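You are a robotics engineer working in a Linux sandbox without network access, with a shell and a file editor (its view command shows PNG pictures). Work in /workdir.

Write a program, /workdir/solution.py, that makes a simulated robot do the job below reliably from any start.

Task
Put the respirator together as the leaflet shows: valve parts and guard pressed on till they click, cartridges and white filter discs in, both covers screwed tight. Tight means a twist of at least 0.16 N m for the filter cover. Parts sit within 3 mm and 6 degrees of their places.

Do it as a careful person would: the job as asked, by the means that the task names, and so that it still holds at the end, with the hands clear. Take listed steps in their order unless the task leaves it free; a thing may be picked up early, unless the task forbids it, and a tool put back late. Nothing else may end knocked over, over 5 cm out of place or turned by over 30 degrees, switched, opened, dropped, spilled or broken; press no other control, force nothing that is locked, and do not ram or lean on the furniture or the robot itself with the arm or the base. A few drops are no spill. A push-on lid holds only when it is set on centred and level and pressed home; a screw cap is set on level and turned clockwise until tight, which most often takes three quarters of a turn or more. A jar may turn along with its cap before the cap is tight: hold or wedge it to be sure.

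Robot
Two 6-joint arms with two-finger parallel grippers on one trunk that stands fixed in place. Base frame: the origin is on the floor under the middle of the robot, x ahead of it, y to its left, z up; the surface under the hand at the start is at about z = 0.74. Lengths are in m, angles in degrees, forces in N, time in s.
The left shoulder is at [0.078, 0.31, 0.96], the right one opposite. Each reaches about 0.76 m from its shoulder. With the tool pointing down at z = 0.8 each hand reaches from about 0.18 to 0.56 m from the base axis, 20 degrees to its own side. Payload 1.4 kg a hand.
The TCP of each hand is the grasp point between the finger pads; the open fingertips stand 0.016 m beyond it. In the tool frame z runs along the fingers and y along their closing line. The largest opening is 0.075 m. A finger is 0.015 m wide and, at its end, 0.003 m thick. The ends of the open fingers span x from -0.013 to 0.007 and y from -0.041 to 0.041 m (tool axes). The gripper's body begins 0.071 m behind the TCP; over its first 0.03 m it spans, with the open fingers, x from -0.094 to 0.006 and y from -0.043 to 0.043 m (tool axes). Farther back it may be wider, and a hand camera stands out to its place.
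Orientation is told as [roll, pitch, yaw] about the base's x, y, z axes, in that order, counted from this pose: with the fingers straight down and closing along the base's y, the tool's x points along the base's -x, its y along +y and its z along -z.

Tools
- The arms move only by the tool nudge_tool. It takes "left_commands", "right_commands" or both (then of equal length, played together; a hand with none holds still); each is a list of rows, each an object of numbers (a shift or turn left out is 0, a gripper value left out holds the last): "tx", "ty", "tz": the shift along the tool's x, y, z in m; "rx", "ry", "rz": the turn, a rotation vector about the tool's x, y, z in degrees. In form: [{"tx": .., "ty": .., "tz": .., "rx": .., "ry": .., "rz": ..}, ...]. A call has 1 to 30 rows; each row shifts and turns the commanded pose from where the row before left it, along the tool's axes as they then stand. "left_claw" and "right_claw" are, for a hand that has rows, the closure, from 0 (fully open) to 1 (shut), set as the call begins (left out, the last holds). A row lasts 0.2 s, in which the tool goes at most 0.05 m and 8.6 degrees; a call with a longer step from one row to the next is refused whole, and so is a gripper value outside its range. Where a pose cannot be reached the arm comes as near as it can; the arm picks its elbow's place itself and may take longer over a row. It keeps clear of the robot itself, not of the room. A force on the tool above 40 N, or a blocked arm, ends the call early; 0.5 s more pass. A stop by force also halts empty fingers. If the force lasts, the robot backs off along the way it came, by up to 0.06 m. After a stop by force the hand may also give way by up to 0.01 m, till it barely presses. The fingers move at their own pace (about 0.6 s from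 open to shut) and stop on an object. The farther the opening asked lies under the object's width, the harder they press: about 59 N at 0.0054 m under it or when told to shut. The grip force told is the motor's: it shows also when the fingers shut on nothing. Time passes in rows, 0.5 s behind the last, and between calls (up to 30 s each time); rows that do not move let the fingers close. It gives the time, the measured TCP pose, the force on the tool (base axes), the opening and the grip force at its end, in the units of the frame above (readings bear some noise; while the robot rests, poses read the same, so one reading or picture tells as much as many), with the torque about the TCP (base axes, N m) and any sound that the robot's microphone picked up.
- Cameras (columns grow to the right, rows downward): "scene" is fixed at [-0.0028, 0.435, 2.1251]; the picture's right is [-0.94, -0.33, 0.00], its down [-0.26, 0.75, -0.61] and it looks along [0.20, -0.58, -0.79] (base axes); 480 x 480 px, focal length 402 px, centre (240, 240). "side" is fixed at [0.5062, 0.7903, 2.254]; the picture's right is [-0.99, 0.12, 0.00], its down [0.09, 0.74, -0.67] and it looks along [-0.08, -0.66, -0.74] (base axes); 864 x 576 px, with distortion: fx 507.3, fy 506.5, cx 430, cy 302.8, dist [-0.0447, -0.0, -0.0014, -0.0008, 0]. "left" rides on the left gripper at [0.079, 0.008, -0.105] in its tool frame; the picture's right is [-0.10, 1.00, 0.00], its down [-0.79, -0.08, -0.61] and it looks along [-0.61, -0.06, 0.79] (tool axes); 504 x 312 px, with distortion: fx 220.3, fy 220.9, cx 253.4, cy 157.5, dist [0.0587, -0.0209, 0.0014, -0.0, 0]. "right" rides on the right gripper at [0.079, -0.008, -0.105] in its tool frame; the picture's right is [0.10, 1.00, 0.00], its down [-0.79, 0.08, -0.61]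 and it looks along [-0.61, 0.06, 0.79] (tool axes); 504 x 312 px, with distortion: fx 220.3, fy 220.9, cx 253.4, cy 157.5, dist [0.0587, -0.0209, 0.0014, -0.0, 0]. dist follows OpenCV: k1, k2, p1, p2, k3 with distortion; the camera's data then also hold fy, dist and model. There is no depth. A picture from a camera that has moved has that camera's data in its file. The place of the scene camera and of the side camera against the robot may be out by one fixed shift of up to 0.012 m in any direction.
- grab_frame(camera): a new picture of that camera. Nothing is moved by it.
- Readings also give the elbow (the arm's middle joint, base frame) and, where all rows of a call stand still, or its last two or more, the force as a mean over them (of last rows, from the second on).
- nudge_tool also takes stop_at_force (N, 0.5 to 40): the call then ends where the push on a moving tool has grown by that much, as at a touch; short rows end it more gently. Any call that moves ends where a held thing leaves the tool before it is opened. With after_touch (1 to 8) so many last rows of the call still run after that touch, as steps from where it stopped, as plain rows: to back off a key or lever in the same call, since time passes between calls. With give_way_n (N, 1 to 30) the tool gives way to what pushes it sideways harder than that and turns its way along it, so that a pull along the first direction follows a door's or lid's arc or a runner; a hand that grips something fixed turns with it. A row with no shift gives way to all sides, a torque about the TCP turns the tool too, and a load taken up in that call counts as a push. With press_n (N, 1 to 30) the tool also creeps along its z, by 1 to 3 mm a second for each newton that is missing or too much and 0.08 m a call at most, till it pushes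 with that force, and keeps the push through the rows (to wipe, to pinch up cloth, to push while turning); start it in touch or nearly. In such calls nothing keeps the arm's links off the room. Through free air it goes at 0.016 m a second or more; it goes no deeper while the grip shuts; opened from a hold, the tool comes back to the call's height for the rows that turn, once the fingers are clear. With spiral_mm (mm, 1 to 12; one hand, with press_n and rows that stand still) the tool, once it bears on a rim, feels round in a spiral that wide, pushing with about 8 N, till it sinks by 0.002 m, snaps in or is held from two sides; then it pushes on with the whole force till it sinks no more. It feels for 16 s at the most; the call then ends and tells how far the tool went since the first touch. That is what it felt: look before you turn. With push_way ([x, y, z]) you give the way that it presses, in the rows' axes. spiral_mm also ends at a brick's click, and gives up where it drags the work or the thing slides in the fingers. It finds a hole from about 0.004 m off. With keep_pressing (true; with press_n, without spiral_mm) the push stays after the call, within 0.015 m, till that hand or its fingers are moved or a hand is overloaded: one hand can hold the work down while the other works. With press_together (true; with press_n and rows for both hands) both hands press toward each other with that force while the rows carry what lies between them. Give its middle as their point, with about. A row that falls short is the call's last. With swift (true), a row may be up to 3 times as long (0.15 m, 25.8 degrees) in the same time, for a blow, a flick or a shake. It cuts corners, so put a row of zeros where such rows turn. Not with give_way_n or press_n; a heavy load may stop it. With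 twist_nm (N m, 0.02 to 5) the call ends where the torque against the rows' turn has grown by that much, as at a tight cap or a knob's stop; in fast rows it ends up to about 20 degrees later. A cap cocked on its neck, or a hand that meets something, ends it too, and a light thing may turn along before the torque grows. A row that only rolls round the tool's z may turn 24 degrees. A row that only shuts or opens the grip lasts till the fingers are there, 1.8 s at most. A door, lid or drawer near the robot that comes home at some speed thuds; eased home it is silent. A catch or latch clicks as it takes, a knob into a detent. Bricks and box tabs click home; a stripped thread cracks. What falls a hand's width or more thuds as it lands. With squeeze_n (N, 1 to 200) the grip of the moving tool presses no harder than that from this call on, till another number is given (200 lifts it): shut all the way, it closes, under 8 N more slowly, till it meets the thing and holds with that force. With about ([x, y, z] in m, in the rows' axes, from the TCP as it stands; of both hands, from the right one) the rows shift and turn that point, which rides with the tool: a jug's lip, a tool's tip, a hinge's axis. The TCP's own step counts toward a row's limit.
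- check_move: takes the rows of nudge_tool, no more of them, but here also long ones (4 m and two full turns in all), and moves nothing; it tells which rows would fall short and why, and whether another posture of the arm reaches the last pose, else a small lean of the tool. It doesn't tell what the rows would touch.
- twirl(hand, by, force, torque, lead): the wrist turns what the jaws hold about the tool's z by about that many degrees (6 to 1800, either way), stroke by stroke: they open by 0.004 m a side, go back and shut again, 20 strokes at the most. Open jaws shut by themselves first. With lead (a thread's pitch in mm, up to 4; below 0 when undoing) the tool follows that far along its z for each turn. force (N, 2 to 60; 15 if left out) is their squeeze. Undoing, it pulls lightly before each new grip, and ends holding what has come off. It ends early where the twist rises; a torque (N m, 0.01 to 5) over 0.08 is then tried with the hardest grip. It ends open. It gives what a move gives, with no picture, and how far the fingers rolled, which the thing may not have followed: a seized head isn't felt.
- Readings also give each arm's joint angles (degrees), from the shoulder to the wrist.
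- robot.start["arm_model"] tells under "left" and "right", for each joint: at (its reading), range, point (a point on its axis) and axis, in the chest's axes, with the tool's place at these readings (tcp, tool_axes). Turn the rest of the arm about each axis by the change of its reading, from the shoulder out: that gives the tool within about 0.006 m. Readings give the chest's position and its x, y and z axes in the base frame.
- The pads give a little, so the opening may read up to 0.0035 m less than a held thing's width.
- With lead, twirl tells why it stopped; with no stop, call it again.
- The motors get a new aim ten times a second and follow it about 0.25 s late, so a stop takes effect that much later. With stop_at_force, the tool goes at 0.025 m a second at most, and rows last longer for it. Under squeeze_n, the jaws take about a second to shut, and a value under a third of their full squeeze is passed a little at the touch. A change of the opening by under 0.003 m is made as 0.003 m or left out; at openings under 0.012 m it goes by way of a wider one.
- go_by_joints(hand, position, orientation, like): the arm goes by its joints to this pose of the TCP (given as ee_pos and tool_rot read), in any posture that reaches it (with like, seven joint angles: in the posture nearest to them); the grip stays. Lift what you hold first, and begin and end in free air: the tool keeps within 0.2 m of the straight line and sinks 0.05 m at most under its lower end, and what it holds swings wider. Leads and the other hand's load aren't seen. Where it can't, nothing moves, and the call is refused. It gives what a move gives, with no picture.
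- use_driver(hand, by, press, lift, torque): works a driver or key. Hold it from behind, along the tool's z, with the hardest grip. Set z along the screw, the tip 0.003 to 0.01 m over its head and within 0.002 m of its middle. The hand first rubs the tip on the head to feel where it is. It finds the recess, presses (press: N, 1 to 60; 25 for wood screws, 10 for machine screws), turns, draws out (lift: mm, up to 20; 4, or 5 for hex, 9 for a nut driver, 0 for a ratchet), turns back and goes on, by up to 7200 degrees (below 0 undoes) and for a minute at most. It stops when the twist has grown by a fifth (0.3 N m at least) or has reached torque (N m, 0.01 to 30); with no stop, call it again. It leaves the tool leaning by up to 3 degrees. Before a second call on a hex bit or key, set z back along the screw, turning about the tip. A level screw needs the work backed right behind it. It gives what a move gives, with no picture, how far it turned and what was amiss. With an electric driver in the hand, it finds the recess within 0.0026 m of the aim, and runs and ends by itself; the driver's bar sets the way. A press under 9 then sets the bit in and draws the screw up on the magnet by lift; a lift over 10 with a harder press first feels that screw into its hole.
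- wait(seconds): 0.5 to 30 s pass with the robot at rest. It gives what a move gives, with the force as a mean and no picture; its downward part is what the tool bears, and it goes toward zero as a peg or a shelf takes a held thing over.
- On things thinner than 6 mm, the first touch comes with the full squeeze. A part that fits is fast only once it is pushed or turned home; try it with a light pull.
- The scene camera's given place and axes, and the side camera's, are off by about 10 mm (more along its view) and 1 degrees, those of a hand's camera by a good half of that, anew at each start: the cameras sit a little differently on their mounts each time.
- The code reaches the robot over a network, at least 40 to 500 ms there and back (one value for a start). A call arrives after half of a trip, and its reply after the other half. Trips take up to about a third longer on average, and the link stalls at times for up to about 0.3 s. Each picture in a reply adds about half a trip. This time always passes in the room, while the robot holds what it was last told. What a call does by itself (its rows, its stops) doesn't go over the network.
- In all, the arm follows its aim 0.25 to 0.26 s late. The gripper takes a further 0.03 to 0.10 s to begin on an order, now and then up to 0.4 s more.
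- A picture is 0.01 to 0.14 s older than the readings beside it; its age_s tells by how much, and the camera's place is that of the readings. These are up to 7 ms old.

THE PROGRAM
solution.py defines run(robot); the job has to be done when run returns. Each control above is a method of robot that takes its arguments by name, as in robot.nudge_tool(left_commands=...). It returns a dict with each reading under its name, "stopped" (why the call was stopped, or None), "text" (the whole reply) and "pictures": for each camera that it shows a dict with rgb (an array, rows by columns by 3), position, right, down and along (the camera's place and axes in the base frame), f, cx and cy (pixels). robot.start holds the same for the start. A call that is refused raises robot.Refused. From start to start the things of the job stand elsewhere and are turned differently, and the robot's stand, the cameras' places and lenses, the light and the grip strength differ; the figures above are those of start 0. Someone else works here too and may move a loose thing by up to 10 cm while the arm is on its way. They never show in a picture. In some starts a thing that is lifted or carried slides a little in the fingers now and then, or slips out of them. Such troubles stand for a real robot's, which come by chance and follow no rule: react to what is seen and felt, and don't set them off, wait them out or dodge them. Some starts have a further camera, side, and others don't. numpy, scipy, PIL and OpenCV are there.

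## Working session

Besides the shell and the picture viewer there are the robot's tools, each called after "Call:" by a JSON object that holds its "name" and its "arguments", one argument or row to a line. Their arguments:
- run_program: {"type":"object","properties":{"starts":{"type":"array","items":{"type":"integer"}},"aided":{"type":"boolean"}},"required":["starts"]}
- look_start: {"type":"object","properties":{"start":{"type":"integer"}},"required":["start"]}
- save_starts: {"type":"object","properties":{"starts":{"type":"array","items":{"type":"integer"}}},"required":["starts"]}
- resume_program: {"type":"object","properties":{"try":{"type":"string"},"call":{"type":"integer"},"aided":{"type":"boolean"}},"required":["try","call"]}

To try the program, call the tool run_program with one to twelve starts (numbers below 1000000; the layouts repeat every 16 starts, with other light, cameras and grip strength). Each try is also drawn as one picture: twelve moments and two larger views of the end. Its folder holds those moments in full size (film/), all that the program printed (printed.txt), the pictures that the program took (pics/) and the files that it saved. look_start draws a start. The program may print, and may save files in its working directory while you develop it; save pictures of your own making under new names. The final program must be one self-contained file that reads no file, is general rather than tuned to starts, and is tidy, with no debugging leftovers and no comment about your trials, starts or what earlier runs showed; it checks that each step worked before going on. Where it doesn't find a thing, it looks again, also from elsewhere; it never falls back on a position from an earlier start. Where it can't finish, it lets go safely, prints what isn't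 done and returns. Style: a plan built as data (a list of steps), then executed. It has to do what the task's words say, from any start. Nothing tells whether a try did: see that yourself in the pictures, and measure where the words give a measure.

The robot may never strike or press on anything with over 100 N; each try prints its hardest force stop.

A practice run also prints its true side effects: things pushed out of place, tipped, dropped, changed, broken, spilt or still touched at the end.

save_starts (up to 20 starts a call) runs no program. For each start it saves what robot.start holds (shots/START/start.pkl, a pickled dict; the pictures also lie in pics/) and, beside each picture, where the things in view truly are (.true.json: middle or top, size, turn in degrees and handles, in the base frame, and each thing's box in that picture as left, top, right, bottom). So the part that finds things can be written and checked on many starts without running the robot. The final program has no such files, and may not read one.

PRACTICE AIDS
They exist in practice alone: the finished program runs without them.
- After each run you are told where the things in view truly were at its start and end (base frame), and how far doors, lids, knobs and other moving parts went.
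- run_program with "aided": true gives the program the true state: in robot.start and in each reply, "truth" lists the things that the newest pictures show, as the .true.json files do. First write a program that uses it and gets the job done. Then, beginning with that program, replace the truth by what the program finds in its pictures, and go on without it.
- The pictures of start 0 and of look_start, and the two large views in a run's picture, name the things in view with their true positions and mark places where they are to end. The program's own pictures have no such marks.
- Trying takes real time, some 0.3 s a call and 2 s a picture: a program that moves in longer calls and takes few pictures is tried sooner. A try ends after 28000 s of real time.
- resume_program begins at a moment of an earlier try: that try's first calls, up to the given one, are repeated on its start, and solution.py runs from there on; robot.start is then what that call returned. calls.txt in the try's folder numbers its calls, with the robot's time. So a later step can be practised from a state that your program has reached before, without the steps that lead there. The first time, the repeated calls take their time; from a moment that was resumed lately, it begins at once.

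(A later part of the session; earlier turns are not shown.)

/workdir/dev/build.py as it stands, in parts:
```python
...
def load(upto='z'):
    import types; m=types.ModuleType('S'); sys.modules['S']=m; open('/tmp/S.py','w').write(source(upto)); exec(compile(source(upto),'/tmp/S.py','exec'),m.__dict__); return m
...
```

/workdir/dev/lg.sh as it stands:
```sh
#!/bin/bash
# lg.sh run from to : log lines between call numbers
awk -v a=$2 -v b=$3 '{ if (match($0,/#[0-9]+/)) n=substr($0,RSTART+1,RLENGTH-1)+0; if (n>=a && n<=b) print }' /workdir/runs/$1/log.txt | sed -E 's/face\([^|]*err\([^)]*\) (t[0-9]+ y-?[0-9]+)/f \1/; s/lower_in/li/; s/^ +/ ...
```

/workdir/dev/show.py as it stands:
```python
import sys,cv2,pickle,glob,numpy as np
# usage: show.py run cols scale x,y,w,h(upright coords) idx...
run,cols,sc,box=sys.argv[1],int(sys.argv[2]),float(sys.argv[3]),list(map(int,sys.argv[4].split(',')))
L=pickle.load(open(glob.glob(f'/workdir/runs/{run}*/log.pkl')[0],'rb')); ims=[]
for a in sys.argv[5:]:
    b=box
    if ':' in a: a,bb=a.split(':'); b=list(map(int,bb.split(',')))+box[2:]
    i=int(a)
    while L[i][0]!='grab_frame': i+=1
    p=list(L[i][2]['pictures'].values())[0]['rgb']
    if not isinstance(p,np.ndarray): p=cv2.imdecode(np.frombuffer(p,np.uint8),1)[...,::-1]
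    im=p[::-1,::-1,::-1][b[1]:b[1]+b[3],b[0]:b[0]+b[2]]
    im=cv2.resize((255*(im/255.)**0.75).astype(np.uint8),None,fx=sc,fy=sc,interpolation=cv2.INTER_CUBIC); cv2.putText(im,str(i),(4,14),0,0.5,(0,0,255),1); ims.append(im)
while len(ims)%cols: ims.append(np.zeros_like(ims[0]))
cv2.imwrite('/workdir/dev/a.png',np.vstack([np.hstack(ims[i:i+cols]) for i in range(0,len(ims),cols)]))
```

Call:
{"name": "run_program", "arguments": {
  "starts": [16,18,19,21,22,23],
  "aided": true
}}

```text
start 16: the program ran to its end; ended at 2054 s after 1610 calls; force stops 0; side effects: none; picture: runs/030_start16/film.png
truly, at the start (base frame, m): respirator facepiece middle [0.518, -0.086, 0.787], turned -74.0 degrees; filter cartridge middle [0.483, 0.104, 0.761], turned 92.0 degrees; white filter disc middle [0.404, 0.205, 0.758], turned -86.0 degrees; filter cartridge middle [0.478, -0.238, 0.761], turned 108.0 degrees; white filter disc middle [0.439, -0.324, 0.758], turned -86.0 degrees; valve seat middle [0.37, -0.017, 0.76], turned -7.0 degrees; orange valve disc middle [0.396, -0.067, 0.754], turned 139.0 degrees; valve guard middle [0.37, -0.134, 0.765], turned -101.0 degrees; blue valve disc middle [0.551, 0.184, 0.754], turned 152.0 degrees; filter cover middle [0.531, 0.277, 0.765], turned 25.0 degrees; blue valve disc middle [0.34, -0.271, 0.754], turned 131.0 degrees; filter cover middle [0.595, -0.289, 0.765], turned -137.0 degrees; respirator board middle [0.471, -0.056, 0.748], turned -86.0 degrees
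truly, at the end (base frame, m): respirator facepiece middle [0.366, -0.078, 0.787], turned -95.0 degrees; filter cartridge middle [0.38, -0.031, 0.827], turned 49.0 degrees; white filter disc middle [0.38, -0.034, 0.843], turned -137.0 degrees; filter cartridge middle [0.372, -0.126, 0.827], turned 108.0 degrees; white filter disc middle [0.371, -0.127, 0.843], turned -75.0 degrees; valve seat middle [0.314, -0.073, 0.814], turned -3.0 degrees; valve guard middle [0.314, -0.073, 0.816], turned -124.0 degrees; blue valve disc middle [0.38, -0.031, 0.808], turned 97.0 degrees; filter cover middle [0.38, -0.031, 0.834], turned -39.0 degrees; blue valve disc middle [0.372, -0.126, 0.808], turned 129.0 degrees; filter cover middle [0.595, -0.289, 0.765], turned -137.0 degrees
set one cover on: the facepiece has moved
set one cover on: the filter cover does not go into its place
set one cover on: the filter cover does not go into its place
set one cover on: the facepiece has moved
screw that cover tight: the facepiece has moved
screw that cover tight: the facepiece has moved
screw that cover tight: the facepiece has moved
screw that cover tight: the facepiece has moved
screw that cover tight: the facepiece has moved
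screw that cover tight: the facepiece has moved
screw that cover tight: the facepiece has moved
screw that cover tight: the facepiece has moved
Not done: screw that cover tight; set the other cover on; screw that cover tight too

start 18: the program ran to its end; ended at 3728 s after 2659 calls; force stops 0; side effects: mask pad0 on the floor; picture: runs/030_start18/film.png
truly, at the start (base frame, m): respirator facepiece middle [0.519, -0.15, 0.787], turned -90.0 degrees; filter cartridge middle [0.3, 0.007, 0.758], turned 91.0 degrees; white filter disc middle [0.42, 0.115, 0.758], turned -90.0 degrees; filter cartridge middle [0.469, -0.299, 0.761], turned -60.0 degrees; white filter disc middle [0.42, -0.415, 0.758], turned -90.0 degrees; valve seat middle [0.412, -0.051, 0.759], turned -65.0 degrees; orange valve disc middle [0.382, -0.128, 0.754], turned -32.0 degrees; valve guard middle [0.397, -0.208, 0.765], turned 14.0 degrees; blue valve disc middle [0.308, -0.132, 0.75], turned 64.0 degrees; filter cover middle [0.573, 0.13, 0.765], turned 98.0 degrees; blue valve disc middle [0.62, -0.38, 0.754], turned -85.0 degrees; filter cover middle [0.334, -0.298, 0.765], turned 157.0 degrees; respirator board middle [0.47, -0.15, 0.748], turned -90.0 degrees
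truly, at the end (base frame, m): respirator facepiece middle [0.443, -0.024, 0.787], turned 80.0 degrees; filter cartridge middle [0.424, -0.069, 0.827], turned 64.0 degrees; white filter disc middle [0.822, 0.564, 0.003], turned -127.0 degrees; filter cartridge middle [0.441, 0.025, 0.827], turned -19.0 degrees; white filter disc middle [0.425, -0.067, 0.843], turned -43.0 degrees; valve seat middle [0.494, -0.033, 0.814], turned 80.0 degrees; orange valve disc middle [0.492, -0.041, 0.819], turned 137.0 degrees; valve guard middle [0.493, -0.033, 0.816], turned -69.0 degrees; blue valve disc middle [0.441, 0.025, 0.808], turned 76.0 degrees; filter cover middle [0.378, 0.067, 0.783], turned 137.0 degrees; blue valve disc middle [0.424, -0.069, 0.808], turned -32.0 degrees; filter cover middle [0.424, -0.069, 0.834], turned -179.0 degrees; respirator board middle [0.47, -0.15, 0.748], turned -90.0 degrees
set one cover on: the filter cover does not go into its place
set one cover on: the filter cover does not go into its place
set the other cover on: the filter cover does not go into its place
set the other cover on: the filter cover has moved
set the other cover on: cannot find the filter cover
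set the other cover on: cannot find the filter cover
set the other cover on: cannot find the filter cover
set the other cover on: cannot find the filter cover
set the other cover on: cannot find the filter cover
Not done: set the other cover on; screw that cover tight too

start 19: the program ran to its end; ended at 1382 s after 766 calls; force stops 0; side effects: none; picture: runs/030_start19/film.png
truly, at the start (base frame, m): respirator facepiece middle [0.469, 0.009, 0.787], turned -88.0 degrees; filter cartridge middle [0.579, 0.31, 0.758], turned 158.0 degrees; white filter disc middle [0.363, 0.271, 0.758], turned -88.0 degrees; filter cartridge middle [0.556, -0.144, 0.761], turned 72.0 degrees; white filter disc middle [0.378, -0.259, 0.758], turned -88.0 degrees; valve seat middle [0.341, 0.052, 0.759], turned -92.0 degrees; orange valve disc middle [0.32, 0.004, 0.754], turned -88.0 degrees; valve guard middle [0.358, -0.068, 0.765], turned 113.0 degrees; blue valve disc middle [0.278, 0.198, 0.754], turned -135.0 degrees; filter cover middle [0.341, 0.361, 0.761], turned -94.0 degrees; blue valve disc middle [0.509, -0.261, 0.754], turned -31.0 degrees; filter cover middle [0.258, -0.084, 0.762], turned 79.0 degrees; respirator board middle [0.42, 0.007, 0.748], turned -88.0 degrees
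truly, at the end (base frame, m): respirator facepiece middle [0.469, 0.009, 0.787], turned -88.0 degrees; filter cartridge middle [0.579, 0.31, 0.758], turned 158.0 degrees; white filter disc middle [0.363, 0.271, 0.758], turned -88.0 degrees; filter cartridge middle [0.556, -0.144, 0.761], turned 72.0 degrees; white filter disc middle [0.378, -0.259, 0.758], turned -88.0 degrees; valve seat middle [0.341, 0.052, 0.759], turned -92.0 degrees; orange valve disc middle [0.32, 0.004, 0.754], turned -88.0 degrees; valve guard middle [0.358, -0.068, 0.765], turned 113.0 degrees; blue valve disc middle [0.278, 0.198, 0.754], turned -135.0 degrees; filter cover middle [0.341, 0.361, 0.761], turned -94.0 degrees; blue valve disc middle [0.509, -0.261, 0.754], turned -31.0 degrees; filter cover middle [0.258, -0.084, 0.762], turned 79.0 degrees
press the valve seat into the small port: cannot find the cartridge
press the valve seat into the small port: cannot find the cartridge
press the valve seat into the small port: cannot find the cartridge
press the valve seat into the small port: cannot find the cartridge
press the valve seat into the small port: cannot find the cartridge
press the valve seat into the small port: cannot find the cartridge
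press the valve seat into the small port: cannot find the cartridge
press the valve seat into the small port: cannot find the cartridge
Not done: press the valve seat into the small port; press the orange disc onto the seat's pin; press the guard on; press a blue disc onto the pin in one cup; press a blue disc onto the pin in the other cup; put one cartridge in; put the other cartridge in; lay a white disc on one cartridge; lay a white disc on the other cartridge; set one cover on; screw that cover tight; set the other cover on; screw that cover tight too

start 21: the program ran to its end; ended at 1886 s after 1267 calls; force stops 0; side effects: none; picture: runs/030_start21/film.png
truly, at the start (base frame, m): respirator facepiece middle [0.469, -0.1, 0.787], turned -90.0 degrees; filter cartridge middle [0.512, 0.045, 0.761], turned -99.0 degrees; white filter disc middle [0.37, 0.165, 0.758], turned -90.0 degrees; filter cartridge middle [0.404, -0.454, 0.757], turned -39.0 degrees; white filter disc middle [0.37, -0.365, 0.758], turned -90.0 degrees; valve seat middle [0.352, -0.013, 0.76], turned -100.0 degrees; orange valve disc middle [0.338, -0.093, 0.754], turned -126.0 degrees; valve guard middle [0.305, -0.168, 0.765], turned -12.0 degrees; blue valve disc middle [0.291, 0.141, 0.754], turned 29.0 degrees; filter cover middle [0.484, 0.217, 0.765], turned -124.0 degrees; blue valve disc middle [0.577, -0.139, 0.752], turned 113.0 degrees; filter cover middle [0.538, -0.343, 0.765], turned -90.0 degrees; respirator board middle [0.42, -0.1, 0.748], turned -90.0 degrees; respirator leaflet middle [0.713, -0.096, 0.873], turned -91.0 degrees
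truly, at the end (base frame, m): respirator facepiece middle [0.389, 0.059, 0.787], turned -128.0 degrees; filter cartridge middle [0.426, 0.089, 0.827], turned -127.0 degrees; white filter disc middle [0.426, 0.086, 0.843], turned 133.0 degrees; filter cartridge middle [0.367, 0.015, 0.827], turned 3.0 degrees; white filter disc middle [0.363, 0.015, 0.843], turned -60.0 degrees; valve seat middle [0.348, 0.09, 0.814], turned -142.0 degrees; valve guard middle [0.348, 0.09, 0.816], turned 22.0 degrees; blue valve disc middle [0.427, 0.09, 0.808], turned 14.0 degrees; filter cover middle [0.427, 0.09, 0.834], turned 171.0 degrees; blue valve disc middle [0.368, 0.014, 0.808], turned 119.0 degrees; filter cover middle [0.538, -0.343, 0.765], turned -90.0 degrees; respirator board middle [0.42, -0.1, 0.748], turned -90.0 degrees
press a blue disc onto the pin in one cup: the right arm does not reach
press a blue disc onto the pin in the other cup: the fingers do not get round the blue valve disc
screw that cover tight: the facepiece has moved
screw that cover tight: the facepiece has moved
screw that cover tight: the facepiece has moved
screw that cover tight: the fingers do not get round the facepiece
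screw that cover tight: the fingers do not get round the facepiece
screw that cover tight: the fingers do not get round the facepiece
screw that cover tight: the fingers do not get round the facepiece
screw that cover tight: the fingers do not get round the facepiece
Not done: screw that cover tight; set the other cover on; screw that cover tight too

start 22: the program ran to its end; ended at 1255 s after 840 calls; force stops 0; side effects: none; picture: runs/030_start22/film.png
truly, at the start (base frame, m): respirator facepiece middle [0.471, 0.035, 0.787], turned -177.0 degrees; filter cartridge middle [0.296, 0.385, 0.759], turned 176.0 degrees; white filter disc middle [0.368, 0.311, 0.758], turned -91.0 degrees; filter cartridge middle [0.49, -0.09, 0.761], turned -90.0 degrees; white filter disc middle [0.362, -0.219, 0.758], turned -91.0 degrees; valve seat middle [0.309, 0.068, 0.759], turned 170.0 degrees; orange valve disc middle [0.381, 0.144, 0.754], turned 175.0 degrees; valve guard middle [0.319, -0.028, 0.765], turned -91.0 degrees; blue valve disc middle [0.268, 0.221, 0.754], turned 87.0 degrees; filter cover middle [0.503, 0.345, 0.765], turned -19.0 degrees; blue valve disc middle [0.509, 0.154, 0.754], turned 132.0 degrees; filter cover middle [0.521, -0.218, 0.765], turned 83.0 degrees; respirator board middle [0.415, 0.046, 0.748], turned -91.0 degrees; respirator leaflet middle [0.7, 0.045, 0.873], turned -92.0 degrees
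truly, at the end (base frame, m): respirator facepiece middle [0.38, 0.028, 0.787], turned -127.0 degrees; filter cartridge middle [0.418, 0.06, 0.827], turned 108.0 degrees; white filter disc middle [0.417, 0.061, 0.843], turned -141.0 degrees; filter cartridge middle [0.36, -0.016, 0.827], turned -86.0 degrees; white filter disc middle [0.361, -0.014, 0.843], turned -76.0 degrees; valve seat middle [0.339, 0.059, 0.812], turned -123.0 degrees; orange valve disc middle [0.339, 0.059, 0.822], turned -135.0 degrees; valve guard middle [0.339, 0.058, 0.815], turned -18.0 degrees; blue valve disc middle [0.36, -0.017, 0.808], turned 49.0 degrees; filter cover middle [0.417, 0.06, 0.836], turned 131.0 degrees; blue valve disc middle [0.417, 0.06, 0.808], turned 100.0 degrees; filter cover middle [0.521, -0.218, 0.765], turned 83.0 degrees
screw that cover tight: the facepiece has moved
screw that cover tight: the facepiece has moved
screw that cover tight: the facepiece has moved
screw that cover tight: the facepiece has moved
screw that cover tight: the facepiece has moved
screw that cover tight: the facepiece has moved
screw that cover tight: the facepiece has moved
screw that cover tight: the facepiece has moved
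Not done: screw that cover tight; set the other cover on; screw that cover tight too

start 23: the program ran to its end; ended at 2298 s after 1645 calls; force stops 0; side effects: none; picture: runs/030_start23/film.png
truly, at the start (base frame, m): respirator facepiece middle [0.506, -0.087, 0.787], turned 91.0 degrees; filter cartridge middle [0.481, 0.075, 0.761], turned -79.0 degrees; white filter disc middle [0.42, 0.215, 0.758], turned -90.0 degrees; filter cartridge middle [0.372, -0.224, 0.761], turned -114.0 degrees; white filter disc middle [0.42, -0.315, 0.758], turned -90.0 degrees; valve seat middle [0.4, 0.044, 0.76], turned 140.0 degrees; orange valve disc middle [0.383, -0.07, 0.754], turned -5.0 degrees; valve guard middle [0.375, -0.125, 0.765], turned -90.0 degrees; blue valve disc middle [0.302, 0.028, 0.746], turned -164.0 degrees; filter cover middle [0.451, 0.308, 0.761], turned 72.0 degrees; blue valve disc middle [0.461, -0.426, 0.746], turned 93.0 degrees; filter cover middle [0.641, -0.325, 0.762], turned -130.0 degrees; respirator board middle [0.47, -0.05, 0.748], turned -90.0 degrees
truly, at the end (base frame, m): respirator facepiece middle [0.385, -0.047, 0.787], turned 83.0 degrees; filter cartridge middle [0.38, 0.001, 0.827], turned -97.0 degrees; white filter disc middle [0.379, 0.0, 0.843], turned -122.0 degrees; filter cartridge middle [0.369, -0.093, 0.827], turned -98.0 degrees; white filter disc middle [0.369, -0.093, 0.843], turned -57.0 degrees; valve seat middle [0.436, -0.053, 0.811], turned 111.0 degrees; valve guard middle [0.436, -0.053, 0.816], turned -97.0 degrees; filter cover middle [0.381, 0.002, 0.834], turned 23.0 degrees; blue valve disc middle [0.369, -0.094, 0.808], turned 138.0 degrees; filter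 cover middle [0.641, -0.325, 0.762], turned -129.0 degrees
press the valve seat into the small port: the right arm does not reach
press the valve seat into the small port: the right arm does not reach
press the valve seat into the small port: the right arm does not reach
press the orange disc onto the seat's pin: the orange valve disc has moved
screw that cover tight: the facepiece has moved
screw that cover tight: the left arm does not reach
screw that cover tight: the facepiece has moved
screw that cover tight: the facepiece has moved
screw that cover tight: cannot find the facepiece
screw that cover tight: cannot find the facepiece
screw that cover tight: cannot find the facepiece
screw that cover tight: cannot find the facepiece
Not done: screw that cover tight; set the other cover on; screw that cover tight too
```

```bash
cd /workdir; ls runs/030_start16 | head -20; for s in 16 18 19 21 22 23; do tail -1 runs/030_start$s/log.txt; done; grep -E '^(>>|!!)|heard|stopped' runs/030_start16/log.txt | cut -c1-130 | head -70
```

```text
calls.txt
film
film.png
log.pkl
log.txt
ops.pkl
pics
printed.txt
solution.py
v0760.jpg
v1341.jpg
v1379.jpg
v1522.jpg
v1563.jpg
v1576.jpg
v1584.jpg
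v1592.jpg
v1600.jpg
v1608.jpg
END real=3284 calls=1610
END real=5087 calls=2659
END real=1022 calls=766
END real=2316 calls=1267
END real=1734 calls=840
END real=2664 calls=1645
>> #0 find  t=0 real=0
>> #29 fit press the valve seat into the small port t=43 real=46
>> #30 take right seat lean 12 turn 0 cost 6.9 t=43 real=48
>> #49 lower_in port in hand(4.7 -0.1 22.8)(-13 0 -56) t=67 real=73
>> #73 press_home  t=92 real=122
   #77 nudge_tool {'heard': 'snap'}
>> #83 fit press the orange disc onto the seat's pin t=107 real=158
>> #84 take right orange lean 12 turn 0 cost 6.9 t=107 real=159
>> #99 lower_in port in hand(1.1 -1.0 17.8)(-12 -0 -56) t=125 real=182
>> #149 press_home  t=178 real=277
   #155 nudge_tool {'heard': 'snap'}
>> #161 fit press the guard on t=197 real=321
>> #162 take right guard lean 12 turn 0 cost 6.9 t=197 real=322
>> #183 lower_in port in hand(3.1 0.2 32.2)(-10 -0 -56) t=222 real=344
>> #219 press_home  t=259 real=412
   #222 nudge_tool {'heard': 'snap'}
>> #228 fit press a blue disc onto the pin in one cup t=273 real=443
>> #230 take right facepiece lean 18 turn 14 cost 0.5 t=273 real=447
   #257 nudge_tool {'heard': 'pop, pop'}
>> #260 put_down (408 -113 821) t=312 real=492
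>> #276 take right blue lean 18 turn 0 cost 6.0 t=330 real=554
>> #291 lower_in first cup in hand(1.8 0.1 19.6)(-11 -1 -56) t=349 real=575
>> #313 press_home  t=371 real=615
   #318 nudge_tool {'heard': 'snap'}
>> #324 fit press a blue disc onto the pin in the other cup t=388 real=656
>> #326 take left blue lean 18 turn 0 cost 6.8 t=392 real=659
>> #345 lower_in second cup in hand(1.2 -0.1 18.8)(-14 0 -56) t=417 real=687
>> #377 press_home  t=451 real=743
   #382 nudge_tool {'heard': 'snap'}
>> #388 fit put one cartridge in t=468 real=778
>> #390 take right cartridge lean 8 turn 0 cost 6.0 t=474 real=782
>> #408 lower_in first cup in hand(2.0 0.4 31.9)(-8 -1 -57) t=496 real=803
>> #453 fit put the other cartridge in t=542 real=868
>> #455 take left cartridge lean 8 turn 0 cost 6.8 t=546 real=871
>> #473 lower_in second cup in hand(1.3 -0.1 30.1)(-7 0 -57) t=569 real=894
>> #507 fit lay a white disc on one cartridge t=604 real=944
>> #509 take right white lean 10 turn 0 cost 6.0 t=610 real=948
>> #531 lower_in first cup in hand(-3.1 -0.8 15.1)(-7 2 -57) t=636 real=968
>> #549 fit lay a white disc on the other cartridge t=654 real=994
>> #551 take left white lean 10 turn 0 cost 6.8 t=659 real=997
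>> #568 lower_in second cup in hand(0.8 -0.3 12.8)(-9 4 -57) t=678 real=1019
>> #589 fit set one cover on t=700 real=1057
>> #590 take left cover lean 8 turn 0 cost 6.8 t=700 real=1059
>> #611 lower_in second cup in hand(2.9 0.1 27.4)(-7 -0 -57) t=727 real=1085
!! #760 lower_in: the facepiece has moved
!! #760 fit: the facepiece has moved
>> #760 recover  t=889 real=1404
>> #761 fit set one cover on t=891 real=1409
>> #769 lower_in second cup in hand(4.2 0.0 26.6)(-10 0 -56) t=911 real=1433
!! #1000 lower_in: the filter cover does not go into its place
!! #1000 fit: the filter cover does not go into its place
>> #1000 recover  t=1164 real=1983
>> #1001 fit set one cover on t=1166 real=1986
>> #1001 lower_in second cup in hand(3.9 0.0 26.6)(-9 0 -57) t=1166 real=1986
!! #1251 lower_in: the filter cover does not go into its place
!! #1251 fit: the filter cover does not go into its place
>> #1251 recover  t=1432 real=2542
>> #1252 fit set one cover on t=1433 real=2546
>> #1252 lower_in second cup in hand(3.3 0.0 26.6)(-8 0 -57) t=1433 real=2546
>> #1337 catch_thread  t=1520 real=2701
!! #1341 fit: the facepiece has moved
>> #1341 recover  t=1525 real=2712
>> #1343 tighten  t=1529 real=2714
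!! #1379 tighten: the facepiece has moved
>> #1379 recover  t=1590 real=2772
>> #1384 tighten  t=1600 real=2778
!! #1522 tighten: the facepiece has moved
>> #1522 recover  t=1856 real=3153
>> #1527 tighten  t=1865 real=3164
   #1560 nudge_tool {'stopped': 'stopped in row 7 (left hand): the torque grew by the amount asked; the commanded pose is now the 
```

```bash
cd /workdir; grep -H -E "pop|thud|crack" runs/030_start*/log.txt | cut -c6-120; bash dev/lg.sh 030_start16 219 276 190
```

```text
030_start16/log.txt:   #257 nudge_tool {'heard': 'pop, pop'}
030_start18/log.txt:   #339 nudge_tool {'heard': 'pop, pop'}
030_start18/log.txt:   #2060 nudge_tool {'heard': 'thud'}
030_start21/log.txt:   #301 nudge_tool {'heard': 'pop, pop'}
030_start22/log.txt:   #293 nudge_tool {'heard': 'pop'}
030_start23/log.txt:   #432 nudge_tool {'heard': 'pop'}
#219 li:1521 r f t0 y-75 s86 | guar on(-0.1 1.6 50.2) t1.7 true(-1.3 0.2 52.0) t3 s100 F(-5 -2 3) w38.7
>> #219 press_home  t=259 real=412
 #220 press_home F(-4.9 -2.0 7.6) Tz 0.00 moved(-0.1 -0.1 -0.7) yaw -0 w38.7 g42
 #221 press_home F(-2.0 -0.4 12.4) Tz -0.03 moved(-0.4 -0.2 -1.0) yaw -0 w38.7 g41
 #222 nudge_tool {'heard': 'snap'}
 #222 press_home F(-1.9 -0.9 17.5) Tz -0.04 moved(-1.3 -0.8 -1.5) yaw -0 w38.7 g41
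 #223 press_home F(-2.5 -1.0 -1.0) Tz -0.03 moved(1.5 0.8 2.4) yaw 0 w38.7 g41
 #224 relax F(2.1 1.0 0.1) Tz 0.00 moved(-0.1 -0.0 -0.1) yaw 0 w38.7 g41
#226 leave_on:1575 r f t0 y-75 s82 | guar on(0.2 0.2 49.7) t2.4 true(-0.4 -0.1 50.0) t0 s88 F(-2 -1 -0) w48.7
#228 leave_on:1577 r f t0 y-75 s84 | guar on(0.1 0.5 49.0) t2.5 true(-0.4 -0.1 50.0) t0 s87 F(5 2 -0) w48.7
>> #228 fit press a blue disc onto the pin in one cup t=273 real=443
>> #230 take right facepiece lean 18 turn 14 cost 0.5 t=273 real=447
#232 take:1421 r f t0 y-75 s76 F(-9 -3 -2) w74.7
#234 take:1424 r f t0 y-75 s78 F(2 -1 -2) w74.7
#236 take:1424 r f t0 y-75 s76 F(9 3 1) w74.7
 trim (-1.0 1.3 -2.7) -> (-0.5 -0.4 -2.3) 1
#238 take:1426 r f t0 y-75 s77 F(1 0 -1) w74.7
 trim (-0.5 -0.5 -9.6) -> (-0.1 0.0 -0.8) 3
 trim (-0.2 0.0 -7.8) -> (-0.8 -0.6 -0.9) 3
 trim (-1.0 -0.6 -7.9) -> (0.9 0.3 1.1) 1
 trim (0.8 0.3 -5.9) -> (-2.0 -0.3 -3.0) 3
 trim (-2.1 -0.3 -10.0) -> (-0.3 -0.0 -2.6) 2
 trim (-0.4 -0.0 -9.6) -> (1.0 0.1 1.7) 5
#256 take:1429 r f t0 y-75 s78 F(-3 -2 -0) w74.7
 #257 nudge_tool {'heard': 'pop, pop'}
 #257 close_on F(1.0 0.2 -0.1) Tz 0.00 moved(-0.2 -0.5 0.3) yaw -0 w62.0 g59
#258 take:1436 r f t0 y-75 s71 F(1 0 -0) w62.0
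#260 take:1438 r f t2 y-75 s78 F(-2 -1 -3) w62.0
>> #260 put_down (408 -113 821) t=312 real=492
#262 put_down:1452 r f t1 y-73 s81 F(7 3 -2) w62.0
#264 put_down:1454 r f t1 y-73 s84 F(0 0 -1) w62.0
 trim (1.9 0.8 -4.2) -> (0.5 0.1 0.6) 1
 trim (0.5 0.1 -4.4) -> (-0.0 -0.2 -1.9) 3
 trim (-0.0 -0.2 -4.9) -> (-0.8 -0.6 -3.8) 3
 #272 relax F(-2.3 -1.4 -0.6) Tz 0.04 moved(-0.1 0.5 0.5) yaw 0 w62.0 g59
#275 put_down:1461 r f t0 y-73 s77 F(-1 -0 -3) w75.0
>> #276 take right blue lean 18 turn 0 cost 6.0 t=330 real=554
```

```bash
cd /workdir; grep -E "pop" runs/029_start*/log.txt | head -3; for s in 18:339 21:301 22:293 23:432; do bash dev/lg.sh 030_start${s%:*} $((${s#*:}-1)) $((${s#*:})) 150 | grep -v trim; done; python3 - <<'EOF'
import pickle
for s,n in((16,257),(18,339),(21,301),(22,293),(23,432)):
    L=pickle.load(open(f'runs/030_start{s}/log.pkl','rb'))
    for i in (n-1,n+1,n+3):
        r=L[i][2]
        print(s,i,L[i][0],[(t['name'][:9],t['centre'],t['yaw'],t['tilt']) for t in r.get('truth') or [] if any(k in t['name'] for k in('facep','seat','guard','orange'))])
EOF
python3 dev/show.py 030_start16 2 2 60,60,380,250 256 258
```

```text
#338 take:1429 r f t0 y-90 s81 F(-2 0 2) w74.8
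 #339 nudge_tool {'heard': 'pop, pop'}
 #339 close_on F(-4.2 -0.8 0.7) Tz -0.03 moved(0.1 0.3 -0.1) yaw 0 w50.7 g51
#300 take:1429 r f t0 y-90 s78 F(-4 -2 0) w75.0
 #301 nudge_tool {'heard': 'pop, pop'}
 #301 close_on F(0.0 0.2 1.3) Tz -0.01 moved(0.4 0.1 0.3) yaw -0 w49.1 g51
 #292 relax F(-1.9 2.3 0.3) Tz 0.02 moved(-0.0 -0.1 1.0) yaw -0 w62.5 g52
 #293 nudge_tool {'heard': 'pop'}
 #432 nudge_tool {'heard': 'pop'}
16 256 grab_frame [('respirato', [0.517, -0.087, 0.787], -75.0, 0), ('valve sea', [0.467, -0.1, 0.811], -24.0, 0), ('valve gua', [0.467, -0.1, 0.815], -103.0, 0)]
16 258 grab_frame [('respirato', [0.517, -0.087, 0.787], -75.0, 0), ('valve sea', [0.467, -0.1, 0.814], -23.0, 9), ('valve gua', [0.467, -0.1, 0.817], -105.0, 2)]
16 260 grab_frame [('respirato', [0.512, -0.089, 0.829], -75.0, 2), ('valve sea', [0.463, -0.102, 0.858], -23.0, 9), ('valve gua', [0.464, -0.102, 0.86], -105.0, 3)]
18 338 grab_frame [('respirato', [0.519, -0.15, 0.787], -90.0, 0), ('valve sea', [0.467, -0.15, 0.811], -80.0, 0), ('orange va', [0.467, -0.15, 0.821], -40.0, 0), ('valve gua', [0.467, -0.15, 0.815], 19.0, 0)]
18 340 grab_frame [('respirato', [0.519, -0.15, 0.787], -91.0, 0), ('valve sea', [0.468, -0.16, 0.815], -90.0, 17), ('orange va', [0.468, -0.157, 0.825], -49.0, 17), ('valve gua', [0.468, -0.16, 0.818], 31.0, 8)]
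18 342 grab_frame [('respirato', [0.516, -0.152, 0.835], -91.0, 1), ('valve sea', [0.466, -0.161, 0.863], -90.0, 17), ('orange va', [0.465, -0.158, 0.873], -49.0, 17), ('valve gua', [0.465, -0.16, 0.866], 35.0, 10)]
21 300 grab_frame [('respirato', [0.469, -0.103, 0.787], -90.0, 0), ('valve sea', [0.417, -0.103, 0.811], -115.0, 0), ('orange va', [0.417, -0.103, 0.821], -142.0, 0), ('valve gua', [0.417, -0.103, 0.815], -12.0, 0)]
21 302 grab_frame [('respirato', [0.47, -0.104, 0.787], -91.0, 0), ('valve sea', [0.418, -0.113, 0.815], -113.0, 18), ('orange va', [0.418, -0.11, 0.825], -139.0, 18), ('valve gua', [0.417, -0.113, 0.818], 1.0, 10)]
21 304 grab_frame [('respirato', [0.467, -0.105, 0.833], -91.0, 1), ('valve sea', [0.416, -0.115, 0.862], -113.0, 18), ('orange va', [0.416, -0.112, 0.872], -139.0, 18), ('valve gua', [0.415, -0.114, 0.865], 8.0, 10)]
22 292 nudge_tool [('respirato', [0.369, 0.019, 0.789], -114.0, 2), ('valve sea', [0.322, 0.039, 0.813], -111.0, 2), ('orange va', [0.322, 0.038, 0.823], -123.0, 2), ('valve gua', [0.322, 0.039, 0.817], -5.0, 2)]
22 294 nudge_tool [('respirato', [0.369, 0.021, 0.787], -114.0, 0), ('valve sea', [0.322, 0.042, 0.812], -111.0, 0), ('orange va', [0.322, 0.042, 0.822], -123.0, 0), ('valve gua', [0.322, 0.042, 0.815], -5.0, 0)]
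22 296 check_move [('respirato', [0.369, 0.021, 0.787], -114.0, 0), ('valve sea', [0.322, 0.042, 0.812], -111.0, 0), ('orange va', [0.322, 0.042, 0.822], -123.0, 0), ('valve gua', [0.322, 0.042, 0.815], -5.0, 0)]
23 431 nudge_tool [('respirato', [0.387, -0.056, 0.787], 89.0, 0), ('valve sea', [0.438, -0.057, 0.811], 117.0, 0), ('orange va', [0.438, -0.057, 0.821], -7.0, 0), ('valve gua', [0.438, -0.057, 0.815], -98.0, 0)]
23 433 grab_frame [('respirato', [0.387, -0.057, 0.786], 89.0, 0), ('valve sea', [0.439, -0.057, 0.809], 117.0, 0), ('orange va', [0.439, -0.057, 0.819], -7.0, 0), ('valve gua', [0.439, -0.057, 0.815], -91.0, 3)]
23 435 grab_frame [('respirato', [0.387, -0.057, 0.787], 89.0, 0), ('valve sea', [0.439, -0.058, 0.811], 117.0, 0), ('orange va', [0.439, -0.058, 0.821], -7.0, 0), ('valve gua', [0.438, -0.058, 0.816], -92.0, 0)]
```

```bash
cd /workdir; cp dev/a.png /tmp/a1.png; python3 dev/show.py 030_start18 2 2 60,60,380,250 338 340; python3 -c "
import cv2,numpy as np
cv2.imwrite('/workdir/dev/a.png',np.vstack([cv2.imread('/tmp/a1.png'),cv2.imread('/workdir/dev/a.png')]))"; bash dev/lg.sh 030_start23 425 436 150 | grep -v trim
```

```text
#425 take:1424 l blue(299 27 747) t3 err(-3 -1 1) t0 s100 F(0 0 2) w27.0
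#427 take:1424 l blue(299 27 747) t3 err(-3 -1 1) t0 s73 F(0 0 2) w27.0
#429 take:1426 l blue(299 27 747) t3 err(-3 -1 1) t0 s68 F(2 -2 0) w27.0
 #432 nudge_tool {'heard': 'pop'}
#433 take:1429 l blue(299 27 747) t3 err(-3 -1 1) t0 s64 F(-3 4 5) w27.0
 #434 close_on F(-3.4 3.1 7.6) Tz 0.12 moved(0.3 4.0 1.7) yaw 1 w12.9 g6
#435 take:1436 l blue(301 31 747) t1 err(-4 -1 0) t2 s100 F(-3 3 8) w12.9
```

View /workdir/dev/a.png

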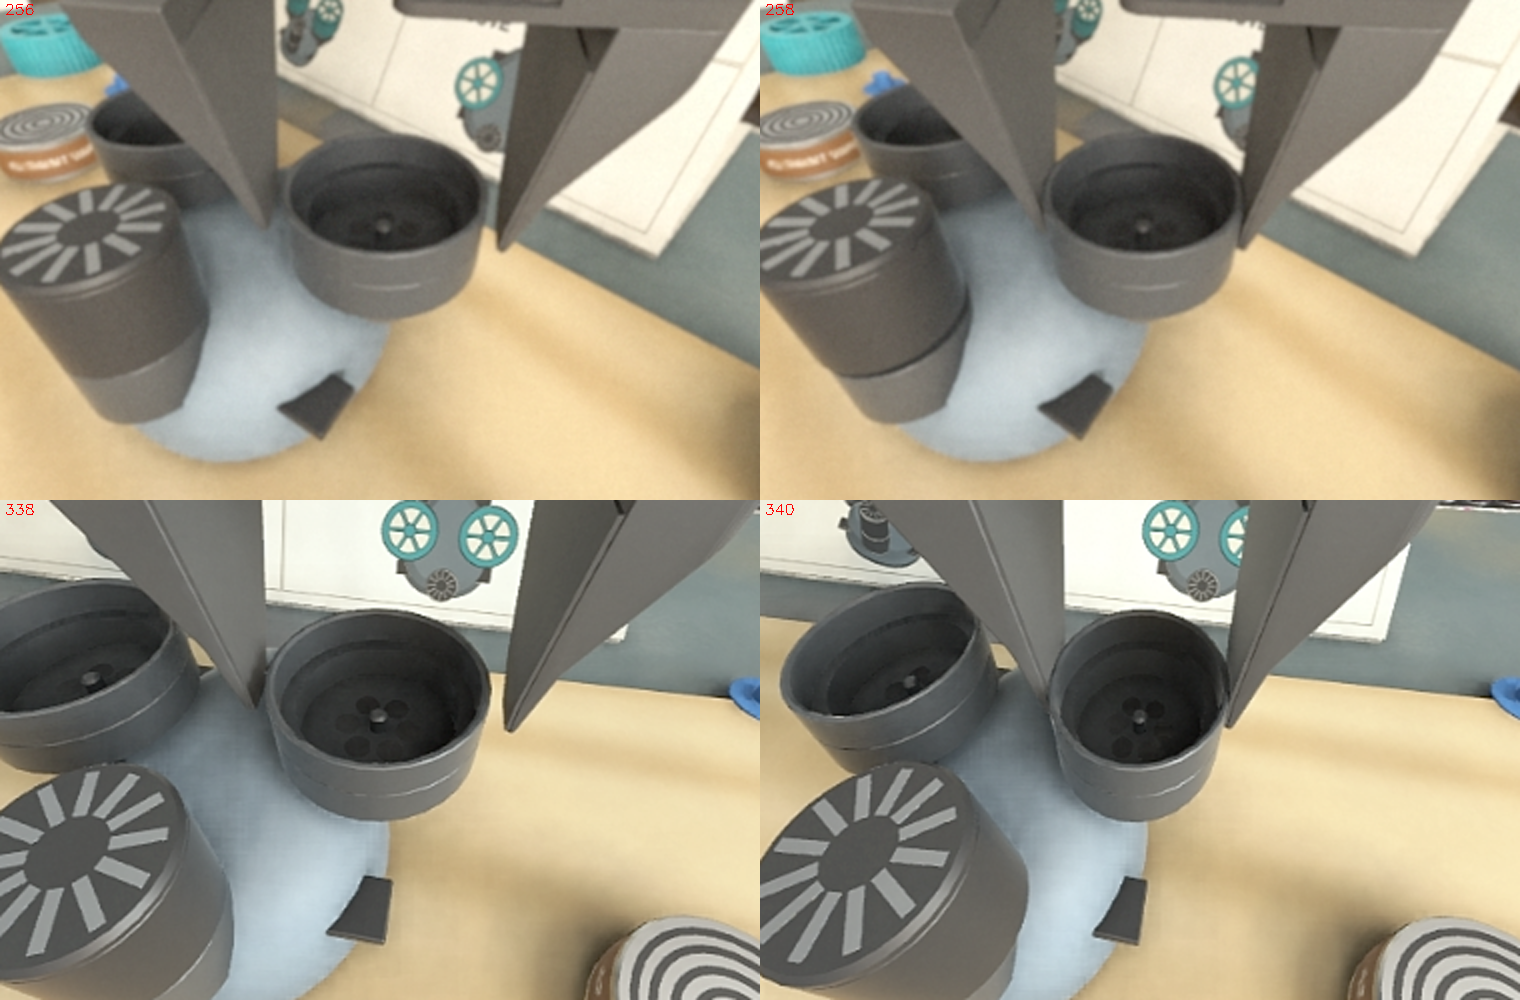

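```bash
cd /workdir; python3 - <<'EOF'
import pickle,re,glob,numpy as np
for d in sorted(glob.glob('runs/029*')+glob.glob('runs/030*')):
    txt=open(d+'/log.txt').read(); L=None
    for m in re.finditer(r'>> #(\d+) take (\w+) facepiece (.*?) cost',txt):
        L=L or pickle.load(open(d+'/log.pkl','rb')); n=int(m[1]); h=m[2]; i=n
        while i<len(L) and i<n+60 and 'squeeze_n' not in L[i][1]: i+=1
        if i>=n+60 or i>=len(L): print(d[5:],n,'no close'); continue
        out=[]; j=i
        while True:
            r=L[j][2]
            if h+'_gripper_width' in r and L[j][0]=='nudge_tool': out.append('%.1f/%.0f%s'%(1000*r[h+'_gripper_width'],r[h+'_grip_force'],'!'+r['heard'] if r.get('heard') else ''))
            if j>i and h+'_claw' in L[j][1]: break
            j+=1
        fy=[t['yaw'] for k in range(i-3,i) for t in L[k][2].get('truth') or [] if 'facep' in t['name']][-1]
        print(d[5:],n,h,m[3],'rel yaw %.0f'%((L[i][2][h+'_tool_rot'][2]-fy)%180),' '.join(out))
EOF
grep -E '^(>>|!!)' runs/030_start23/log.txt | cut -c1-110 | sed -n 1,34p
```

```text
029_start1 230 right lean 10 turn 23 rel yaw 128 63.4/50 63.4/50 63.4/50 63.4/50 63.4/50 63.4/50 63.4/50 63.4/50 63.4/50 63.4/50 63.4/50 63.4/50 75.1/0
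029_start4 351 left lean 18 turn -4 rel yaw 51 63.0/58 63.0/58 63.0/58 63.0/58 63.0/58 63.0/58 63.0/58 63.0/58 63.0/58 63.0/58 63.0/58 63.0/58 63.0/58 63.0/58 75.0/0
030_start16 230 right lean 18 turn 14 rel yaw 115 62.0/59!pop, pop 62.0/59 62.0/59 62.0/60 62.0/59 62.0/59 62.0/59 62.0/59 62.0/59 62.0/59 62.0/59 62.0/59 75.0/0
030_start18 318 right lean 10 turn -15 rel yaw 94 50.7/51!pop, pop 50.7/51 50.7/50 50.3/50 50.3/50 50.7/50 50.3/50 50.3/50 50.7/51 50.7/51 50.3/50 50.7/51 50.7/50 75.1/0
030_start18 360 right lean 6 turn -85 rel yaw 44 63.6/52 63.6/52 63.6/52 63.6/52 63.6/52 63.6/52 63.6/52 63.6/52 63.6/52 63.6/52 63.6/52 63.6/52 63.6/52 63.6/52 63.6/52 75.1/0
030_start21 228 right lean 10 turn 24 rel yaw 142 63.0/51 63.0/50 63.0/51 63.0/50 63.0/51 63.0/50 63.0/51 63.0/51 63.0/51 63.0/51 63.0/51 63.0/51 63.0/51 63.0/51 63.0/51 75.0/0
030_start21 274 right lean 10 turn -26 rel yaw 91 49.1/51!pop, pop 49.1/51 49.1/51 49.1/51 49.1/50 49.1/51 49.1/51 49.1/51 49.1/51 49.1/51 49.1/51 75.0/0
030_start21 1059 no close
030_start21 1100 no close
030_start21 1142 no close
030_start21 1184 no close
030_start21 1226 no close
030_start22 249 left lean 10 turn -24 rel yaw 118 62.5/52 62.5/52 62.5/52 62.4/52 62.5/52 62.4/51 62.7/52 62.5/52 62.5/52 62.5/52 62.7/52 62.5/52 62.5/52 74.5/0!pop
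030_start23 30 right lean 10 turn 5 rel yaw 136 63.3/59 63.3/59 63.3/59 63.3/59 63.3/59 63.3/59 63.3/60 63.3/59 63.3/59 63.3/59 63.3/59 63.3/59 75.1/0
030_start23 34 right lean 10 turn 25 rel yaw 136 63.3/59 63.3/59 63.3/59 63.3/59 63.3/59 63.3/59 63.3/60 63.3/59 63.3/59 63.3/59 63.3/59 63.3/59 75.1/0
030_start23 38 right lean 10 turn 35 rel yaw 136 63.3/59 63.3/59 63.3/59 63.3/59 63.3/59 63.3/59 63.3/60 63.3/59 63.3/59 63.3/59 63.3/59 63.3/59 75.1/0
030_start23 42 right lean 14 turn 15 rel yaw 136 63.3/59 63.3/59 63.3/59 63.3/59 63.3/59 63.3/59 63.3/60 63.3/59 63.3/59 63.3/59 63.3/59 63.3/59 75.1/0
030_start23 317 right lean 10 turn 6 rel yaw 128 62.9/59 62.9/59 62.9/59 62.9/59 62.9/59 62.9/59 62.9/59 62.9/59 62.9/59 62.9/59 62.9/59 62.9/59 74.7/0
030_start23 1074 left lean 10 turn -15 rel yaw 67 63.3/59 63.3/59 63.3/59 63.3/59 63.3/59 63.3/59 63.3/59 63.3/59 63.3/59 63.3/59 63.3/59 63.3/59 63.3/59 63.3/59 63.3/59 75.1/0
030_start23 1136 left lean 14 turn 4 rel yaw 87 62.9/60 62.9/59 62.9/59 63.3/59 63.3/59 63.3/59 63.3/59 62.9/59 63.3/58 62.9/59 63.3/59 63.3/59 62.9/59 62.9/59 75.1/0
>> #0 find  t=0 real=0
>> #28 fit press the valve seat into the small port t=39 real=43
>> #30 take right facepiece lean 10 turn 5 cost 0.4 t=39 real=48
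!! #32 take: the right arm does not reach
!! #32 fit: the right arm does not reach
>> #32 recover  t=46 real=50
>> #32 fit press the valve seat into the small port t=46 real=50
>> #34 take right facepiece lean 10 turn 25 cost 0.4 t=46 real=54
!! #36 take: the right arm does not reach
!! #36 fit: the right arm does not reach
>> #36 recover  t=50 real=55
>> #36 fit press the valve seat into the small port t=50 real=55
>> #38 take right facepiece lean 10 turn 35 cost 0.4 t=50 real=59
!! #40 take: the right arm does not reach
!! #40 fit: the right arm does not reach
>> #40 recover  t=54 real=60
>> #40 fit press the valve seat into the small port t=54 real=60
>> #42 take right facepiece lean 14 turn 15 cost 0.4 t=54 real=64
>> #72 put_down (462 -133 823) t=89 real=94
>> #88 take right seat lean 12 turn 0 cost 7.0 t=107 real=123
>> #114 lower_in port in hand(1.6 -0.1 21.7)(-11 -0 -56) t=136 real=146
>> #155 press_home  t=177 real=204
>> #166 fit press the orange disc onto the seat's pin t=193 real=234
>> #167 take right orange lean 12 turn 0 cost 7.0 t=193 real=235
!! #173 take: the orange valve disc has moved
!! #173 fit: the orange valve disc has moved
>> #173 recover  t=200 real=241
>> #175 fit press the orange disc onto the seat's pin t=203 real=244
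>> #186 take right orange lean 12 turn -10 cost 7.7 t=218 real=256
>> #205 lower_in port in hand(2.3 -0.7 19.1)(-12 -1 -56) t=240 real=278
>> #242 press_home  t=277 real=335
>> #254 fit press the guard on t=295 real=369
>> #255 take right guard lean 12 turn 0 cost 7.0 t=295 real=370
>> #276 lower_in port in hand(4.0 -0.2 33.5)(-11 0 -56) t=318 real=393
```

```bash
cd /workdir; grep -E '^(>>|!!)' runs/030_start23/log.txt | cut -c1-110 | sed -n 35,46p; bash dev/lg.sh 030_start23 418 440 150; python3 - <<'EOF'
import pickle
L=pickle.load(open('/workdir/runs/030_start23/log.pkl','rb'))
for i in (428,430,431,432,434): r=L[i][2]; print(i,r['left_ee_pos'],r['left_tool_rot'],r['left_ft_force'],r['left_joint angles'],r['left_elbow'])
EOF
python3 dev/show.py 030_start23 2 1.7 0,0,504,312 429 433; ls runs/030_start23/film
```

```text
>> #305 press_home  t=345 real=445
>> #315 fit press a blue disc onto the pin in one cup t=359 real=473
>> #317 take right facepiece lean 10 turn 6 cost 0.5 t=359 real=477
>> #344 put_down (370 -13 826) t=391 real=506
>> #360 take right blue lean 18 turn 0 cost 5.5 t=409 real=535
>> #381 lower_in second cup in hand(2.2 -0.5 19.7)(-14 -0 -55) t=436 real=557
>> #407 press_home  t=462 real=600
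>> #419 fit press a blue disc onto the pin in the other cup t=480 real=636
>> #421 take left blue lean 18 turn 10 cost 7.3 t=484 real=638
>> #437 lower_in first cup in hand(0.5 -0.9 22.4)(-14 4 -55) t=502 real=665
>> #473 press_home  t=537 real=717
>> #485 fit put one cartridge in t=555 real=754
#419 leave_on:1577 r f t0 y89 s80 | blue on(0.4 -0.5 53.4) t2.3 true(-0.2 0.2 54.0) t0 s100 F(1 -0 -3) w23.3
>> #419 fit press a blue disc onto the pin in the other cup t=480 real=636
>> #421 take left blue lean 18 turn 10 cost 7.3 t=484 real=638
#423 take:1421 l blue(299 27 747) t3 err(-3 -1 1) t0 s83 F(-2 3 -0) w27.0
#425 take:1424 l blue(299 27 747) t3 err(-3 -1 1) t0 s100 F(0 0 2) w27.0
#427 take:1424 l blue(299 27 747) t3 err(-3 -1 1) t0 s73 F(0 0 2) w27.0
 trim (-0.1 -0.8 -4.8) -> (0.4 0.2 1.5) 1
#429 take:1426 l blue(299 27 747) t3 err(-3 -1 1) t0 s68 F(2 -2 0) w27.0
 trim (0.5 0.5 -4.9) -> (0.7 0.5 -1.2) 1
 #432 nudge_tool {'heard': 'pop'}
 trim (0.8 0.8 -7.7) -> (-0.5 -0.8 -0.5) 2
#433 take:1429 l blue(299 27 747) t3 err(-3 -1 1) t0 s64 F(-3 4 5) w27.0
 #434 close_on F(-3.4 3.1 7.6) Tz 0.12 moved(0.3 4.0 1.7) yaw 1 w12.9 g6
#435 take:1436 l blue(301 31 747) t1 err(-4 -1 0) t2 s100 F(-3 3 8) w12.9
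#437 take:1438 l blue(301 31 798) t1 err(-3 -2 -1) t2 s100 F(-0 1 -3) w12.9
>> #437 li first cup in hand(0.5 -0.9 22.4)(-14 4 -55) t=502 real=665
#440 li:1499 l f t0 y89 s78 | blue on(1.5 2.9 137.5) t1.9 true(4.8 2.9 140.0) t3 s92 F(-4 4 -1) w12.9
428 [0.2939, 0.0304, 0.7702] [0.1, -15.2, -34.6] [2.0, -1.5, 0.3] [49.1, 30.5, 0.0, 116.8, 18.0, 93.9, 14.1] [0.161, 0.1839, 1.187]
430 [0.294, 0.0307, 0.7665] [0.4, -15.2, -34.6] [-0.5, 1.4, 1.3] [49.2, 31.2, 0.0, 116.8, 17.5, 94.1, 14.1] [0.1621, 0.1811, 1.1861]
431 [0.2946, 0.0313, 0.7626] [1.1, -15.2, -34.5] [-2.9, 3.2, 5.4] [49.4, 31.8, 0.0, 116.8, 17.0, 94.9, 14.4] [0.1641, 0.179, 1.184]
432 [0.2951, 0.0322, 0.7592] [1.6, -15.1, -34.4] [-2.9, 3.7, 5.0] [49.5, 32.5, 0.0, 116.8, 16.6, 95.4, 14.6] [0.1648, 0.1769, 1.1831]
434 [0.2958, 0.0366, 0.7608] [2.7, -14.8, -33.9] [-3.3, 2.7, 7.1] [49.4, 32.2, 0.0, 116.7, 17.6, 96.5, 15.0] [0.165, 0.1779, 1.1831]
00_0s.png
01_70s.png
02_117s.png
03_238s.png
04_363s.png
05_617s.png
06_762s.png
07_1040s.png
08_1279s.png
09_1749s.png
10_2044s.png
11_2298s.png
```

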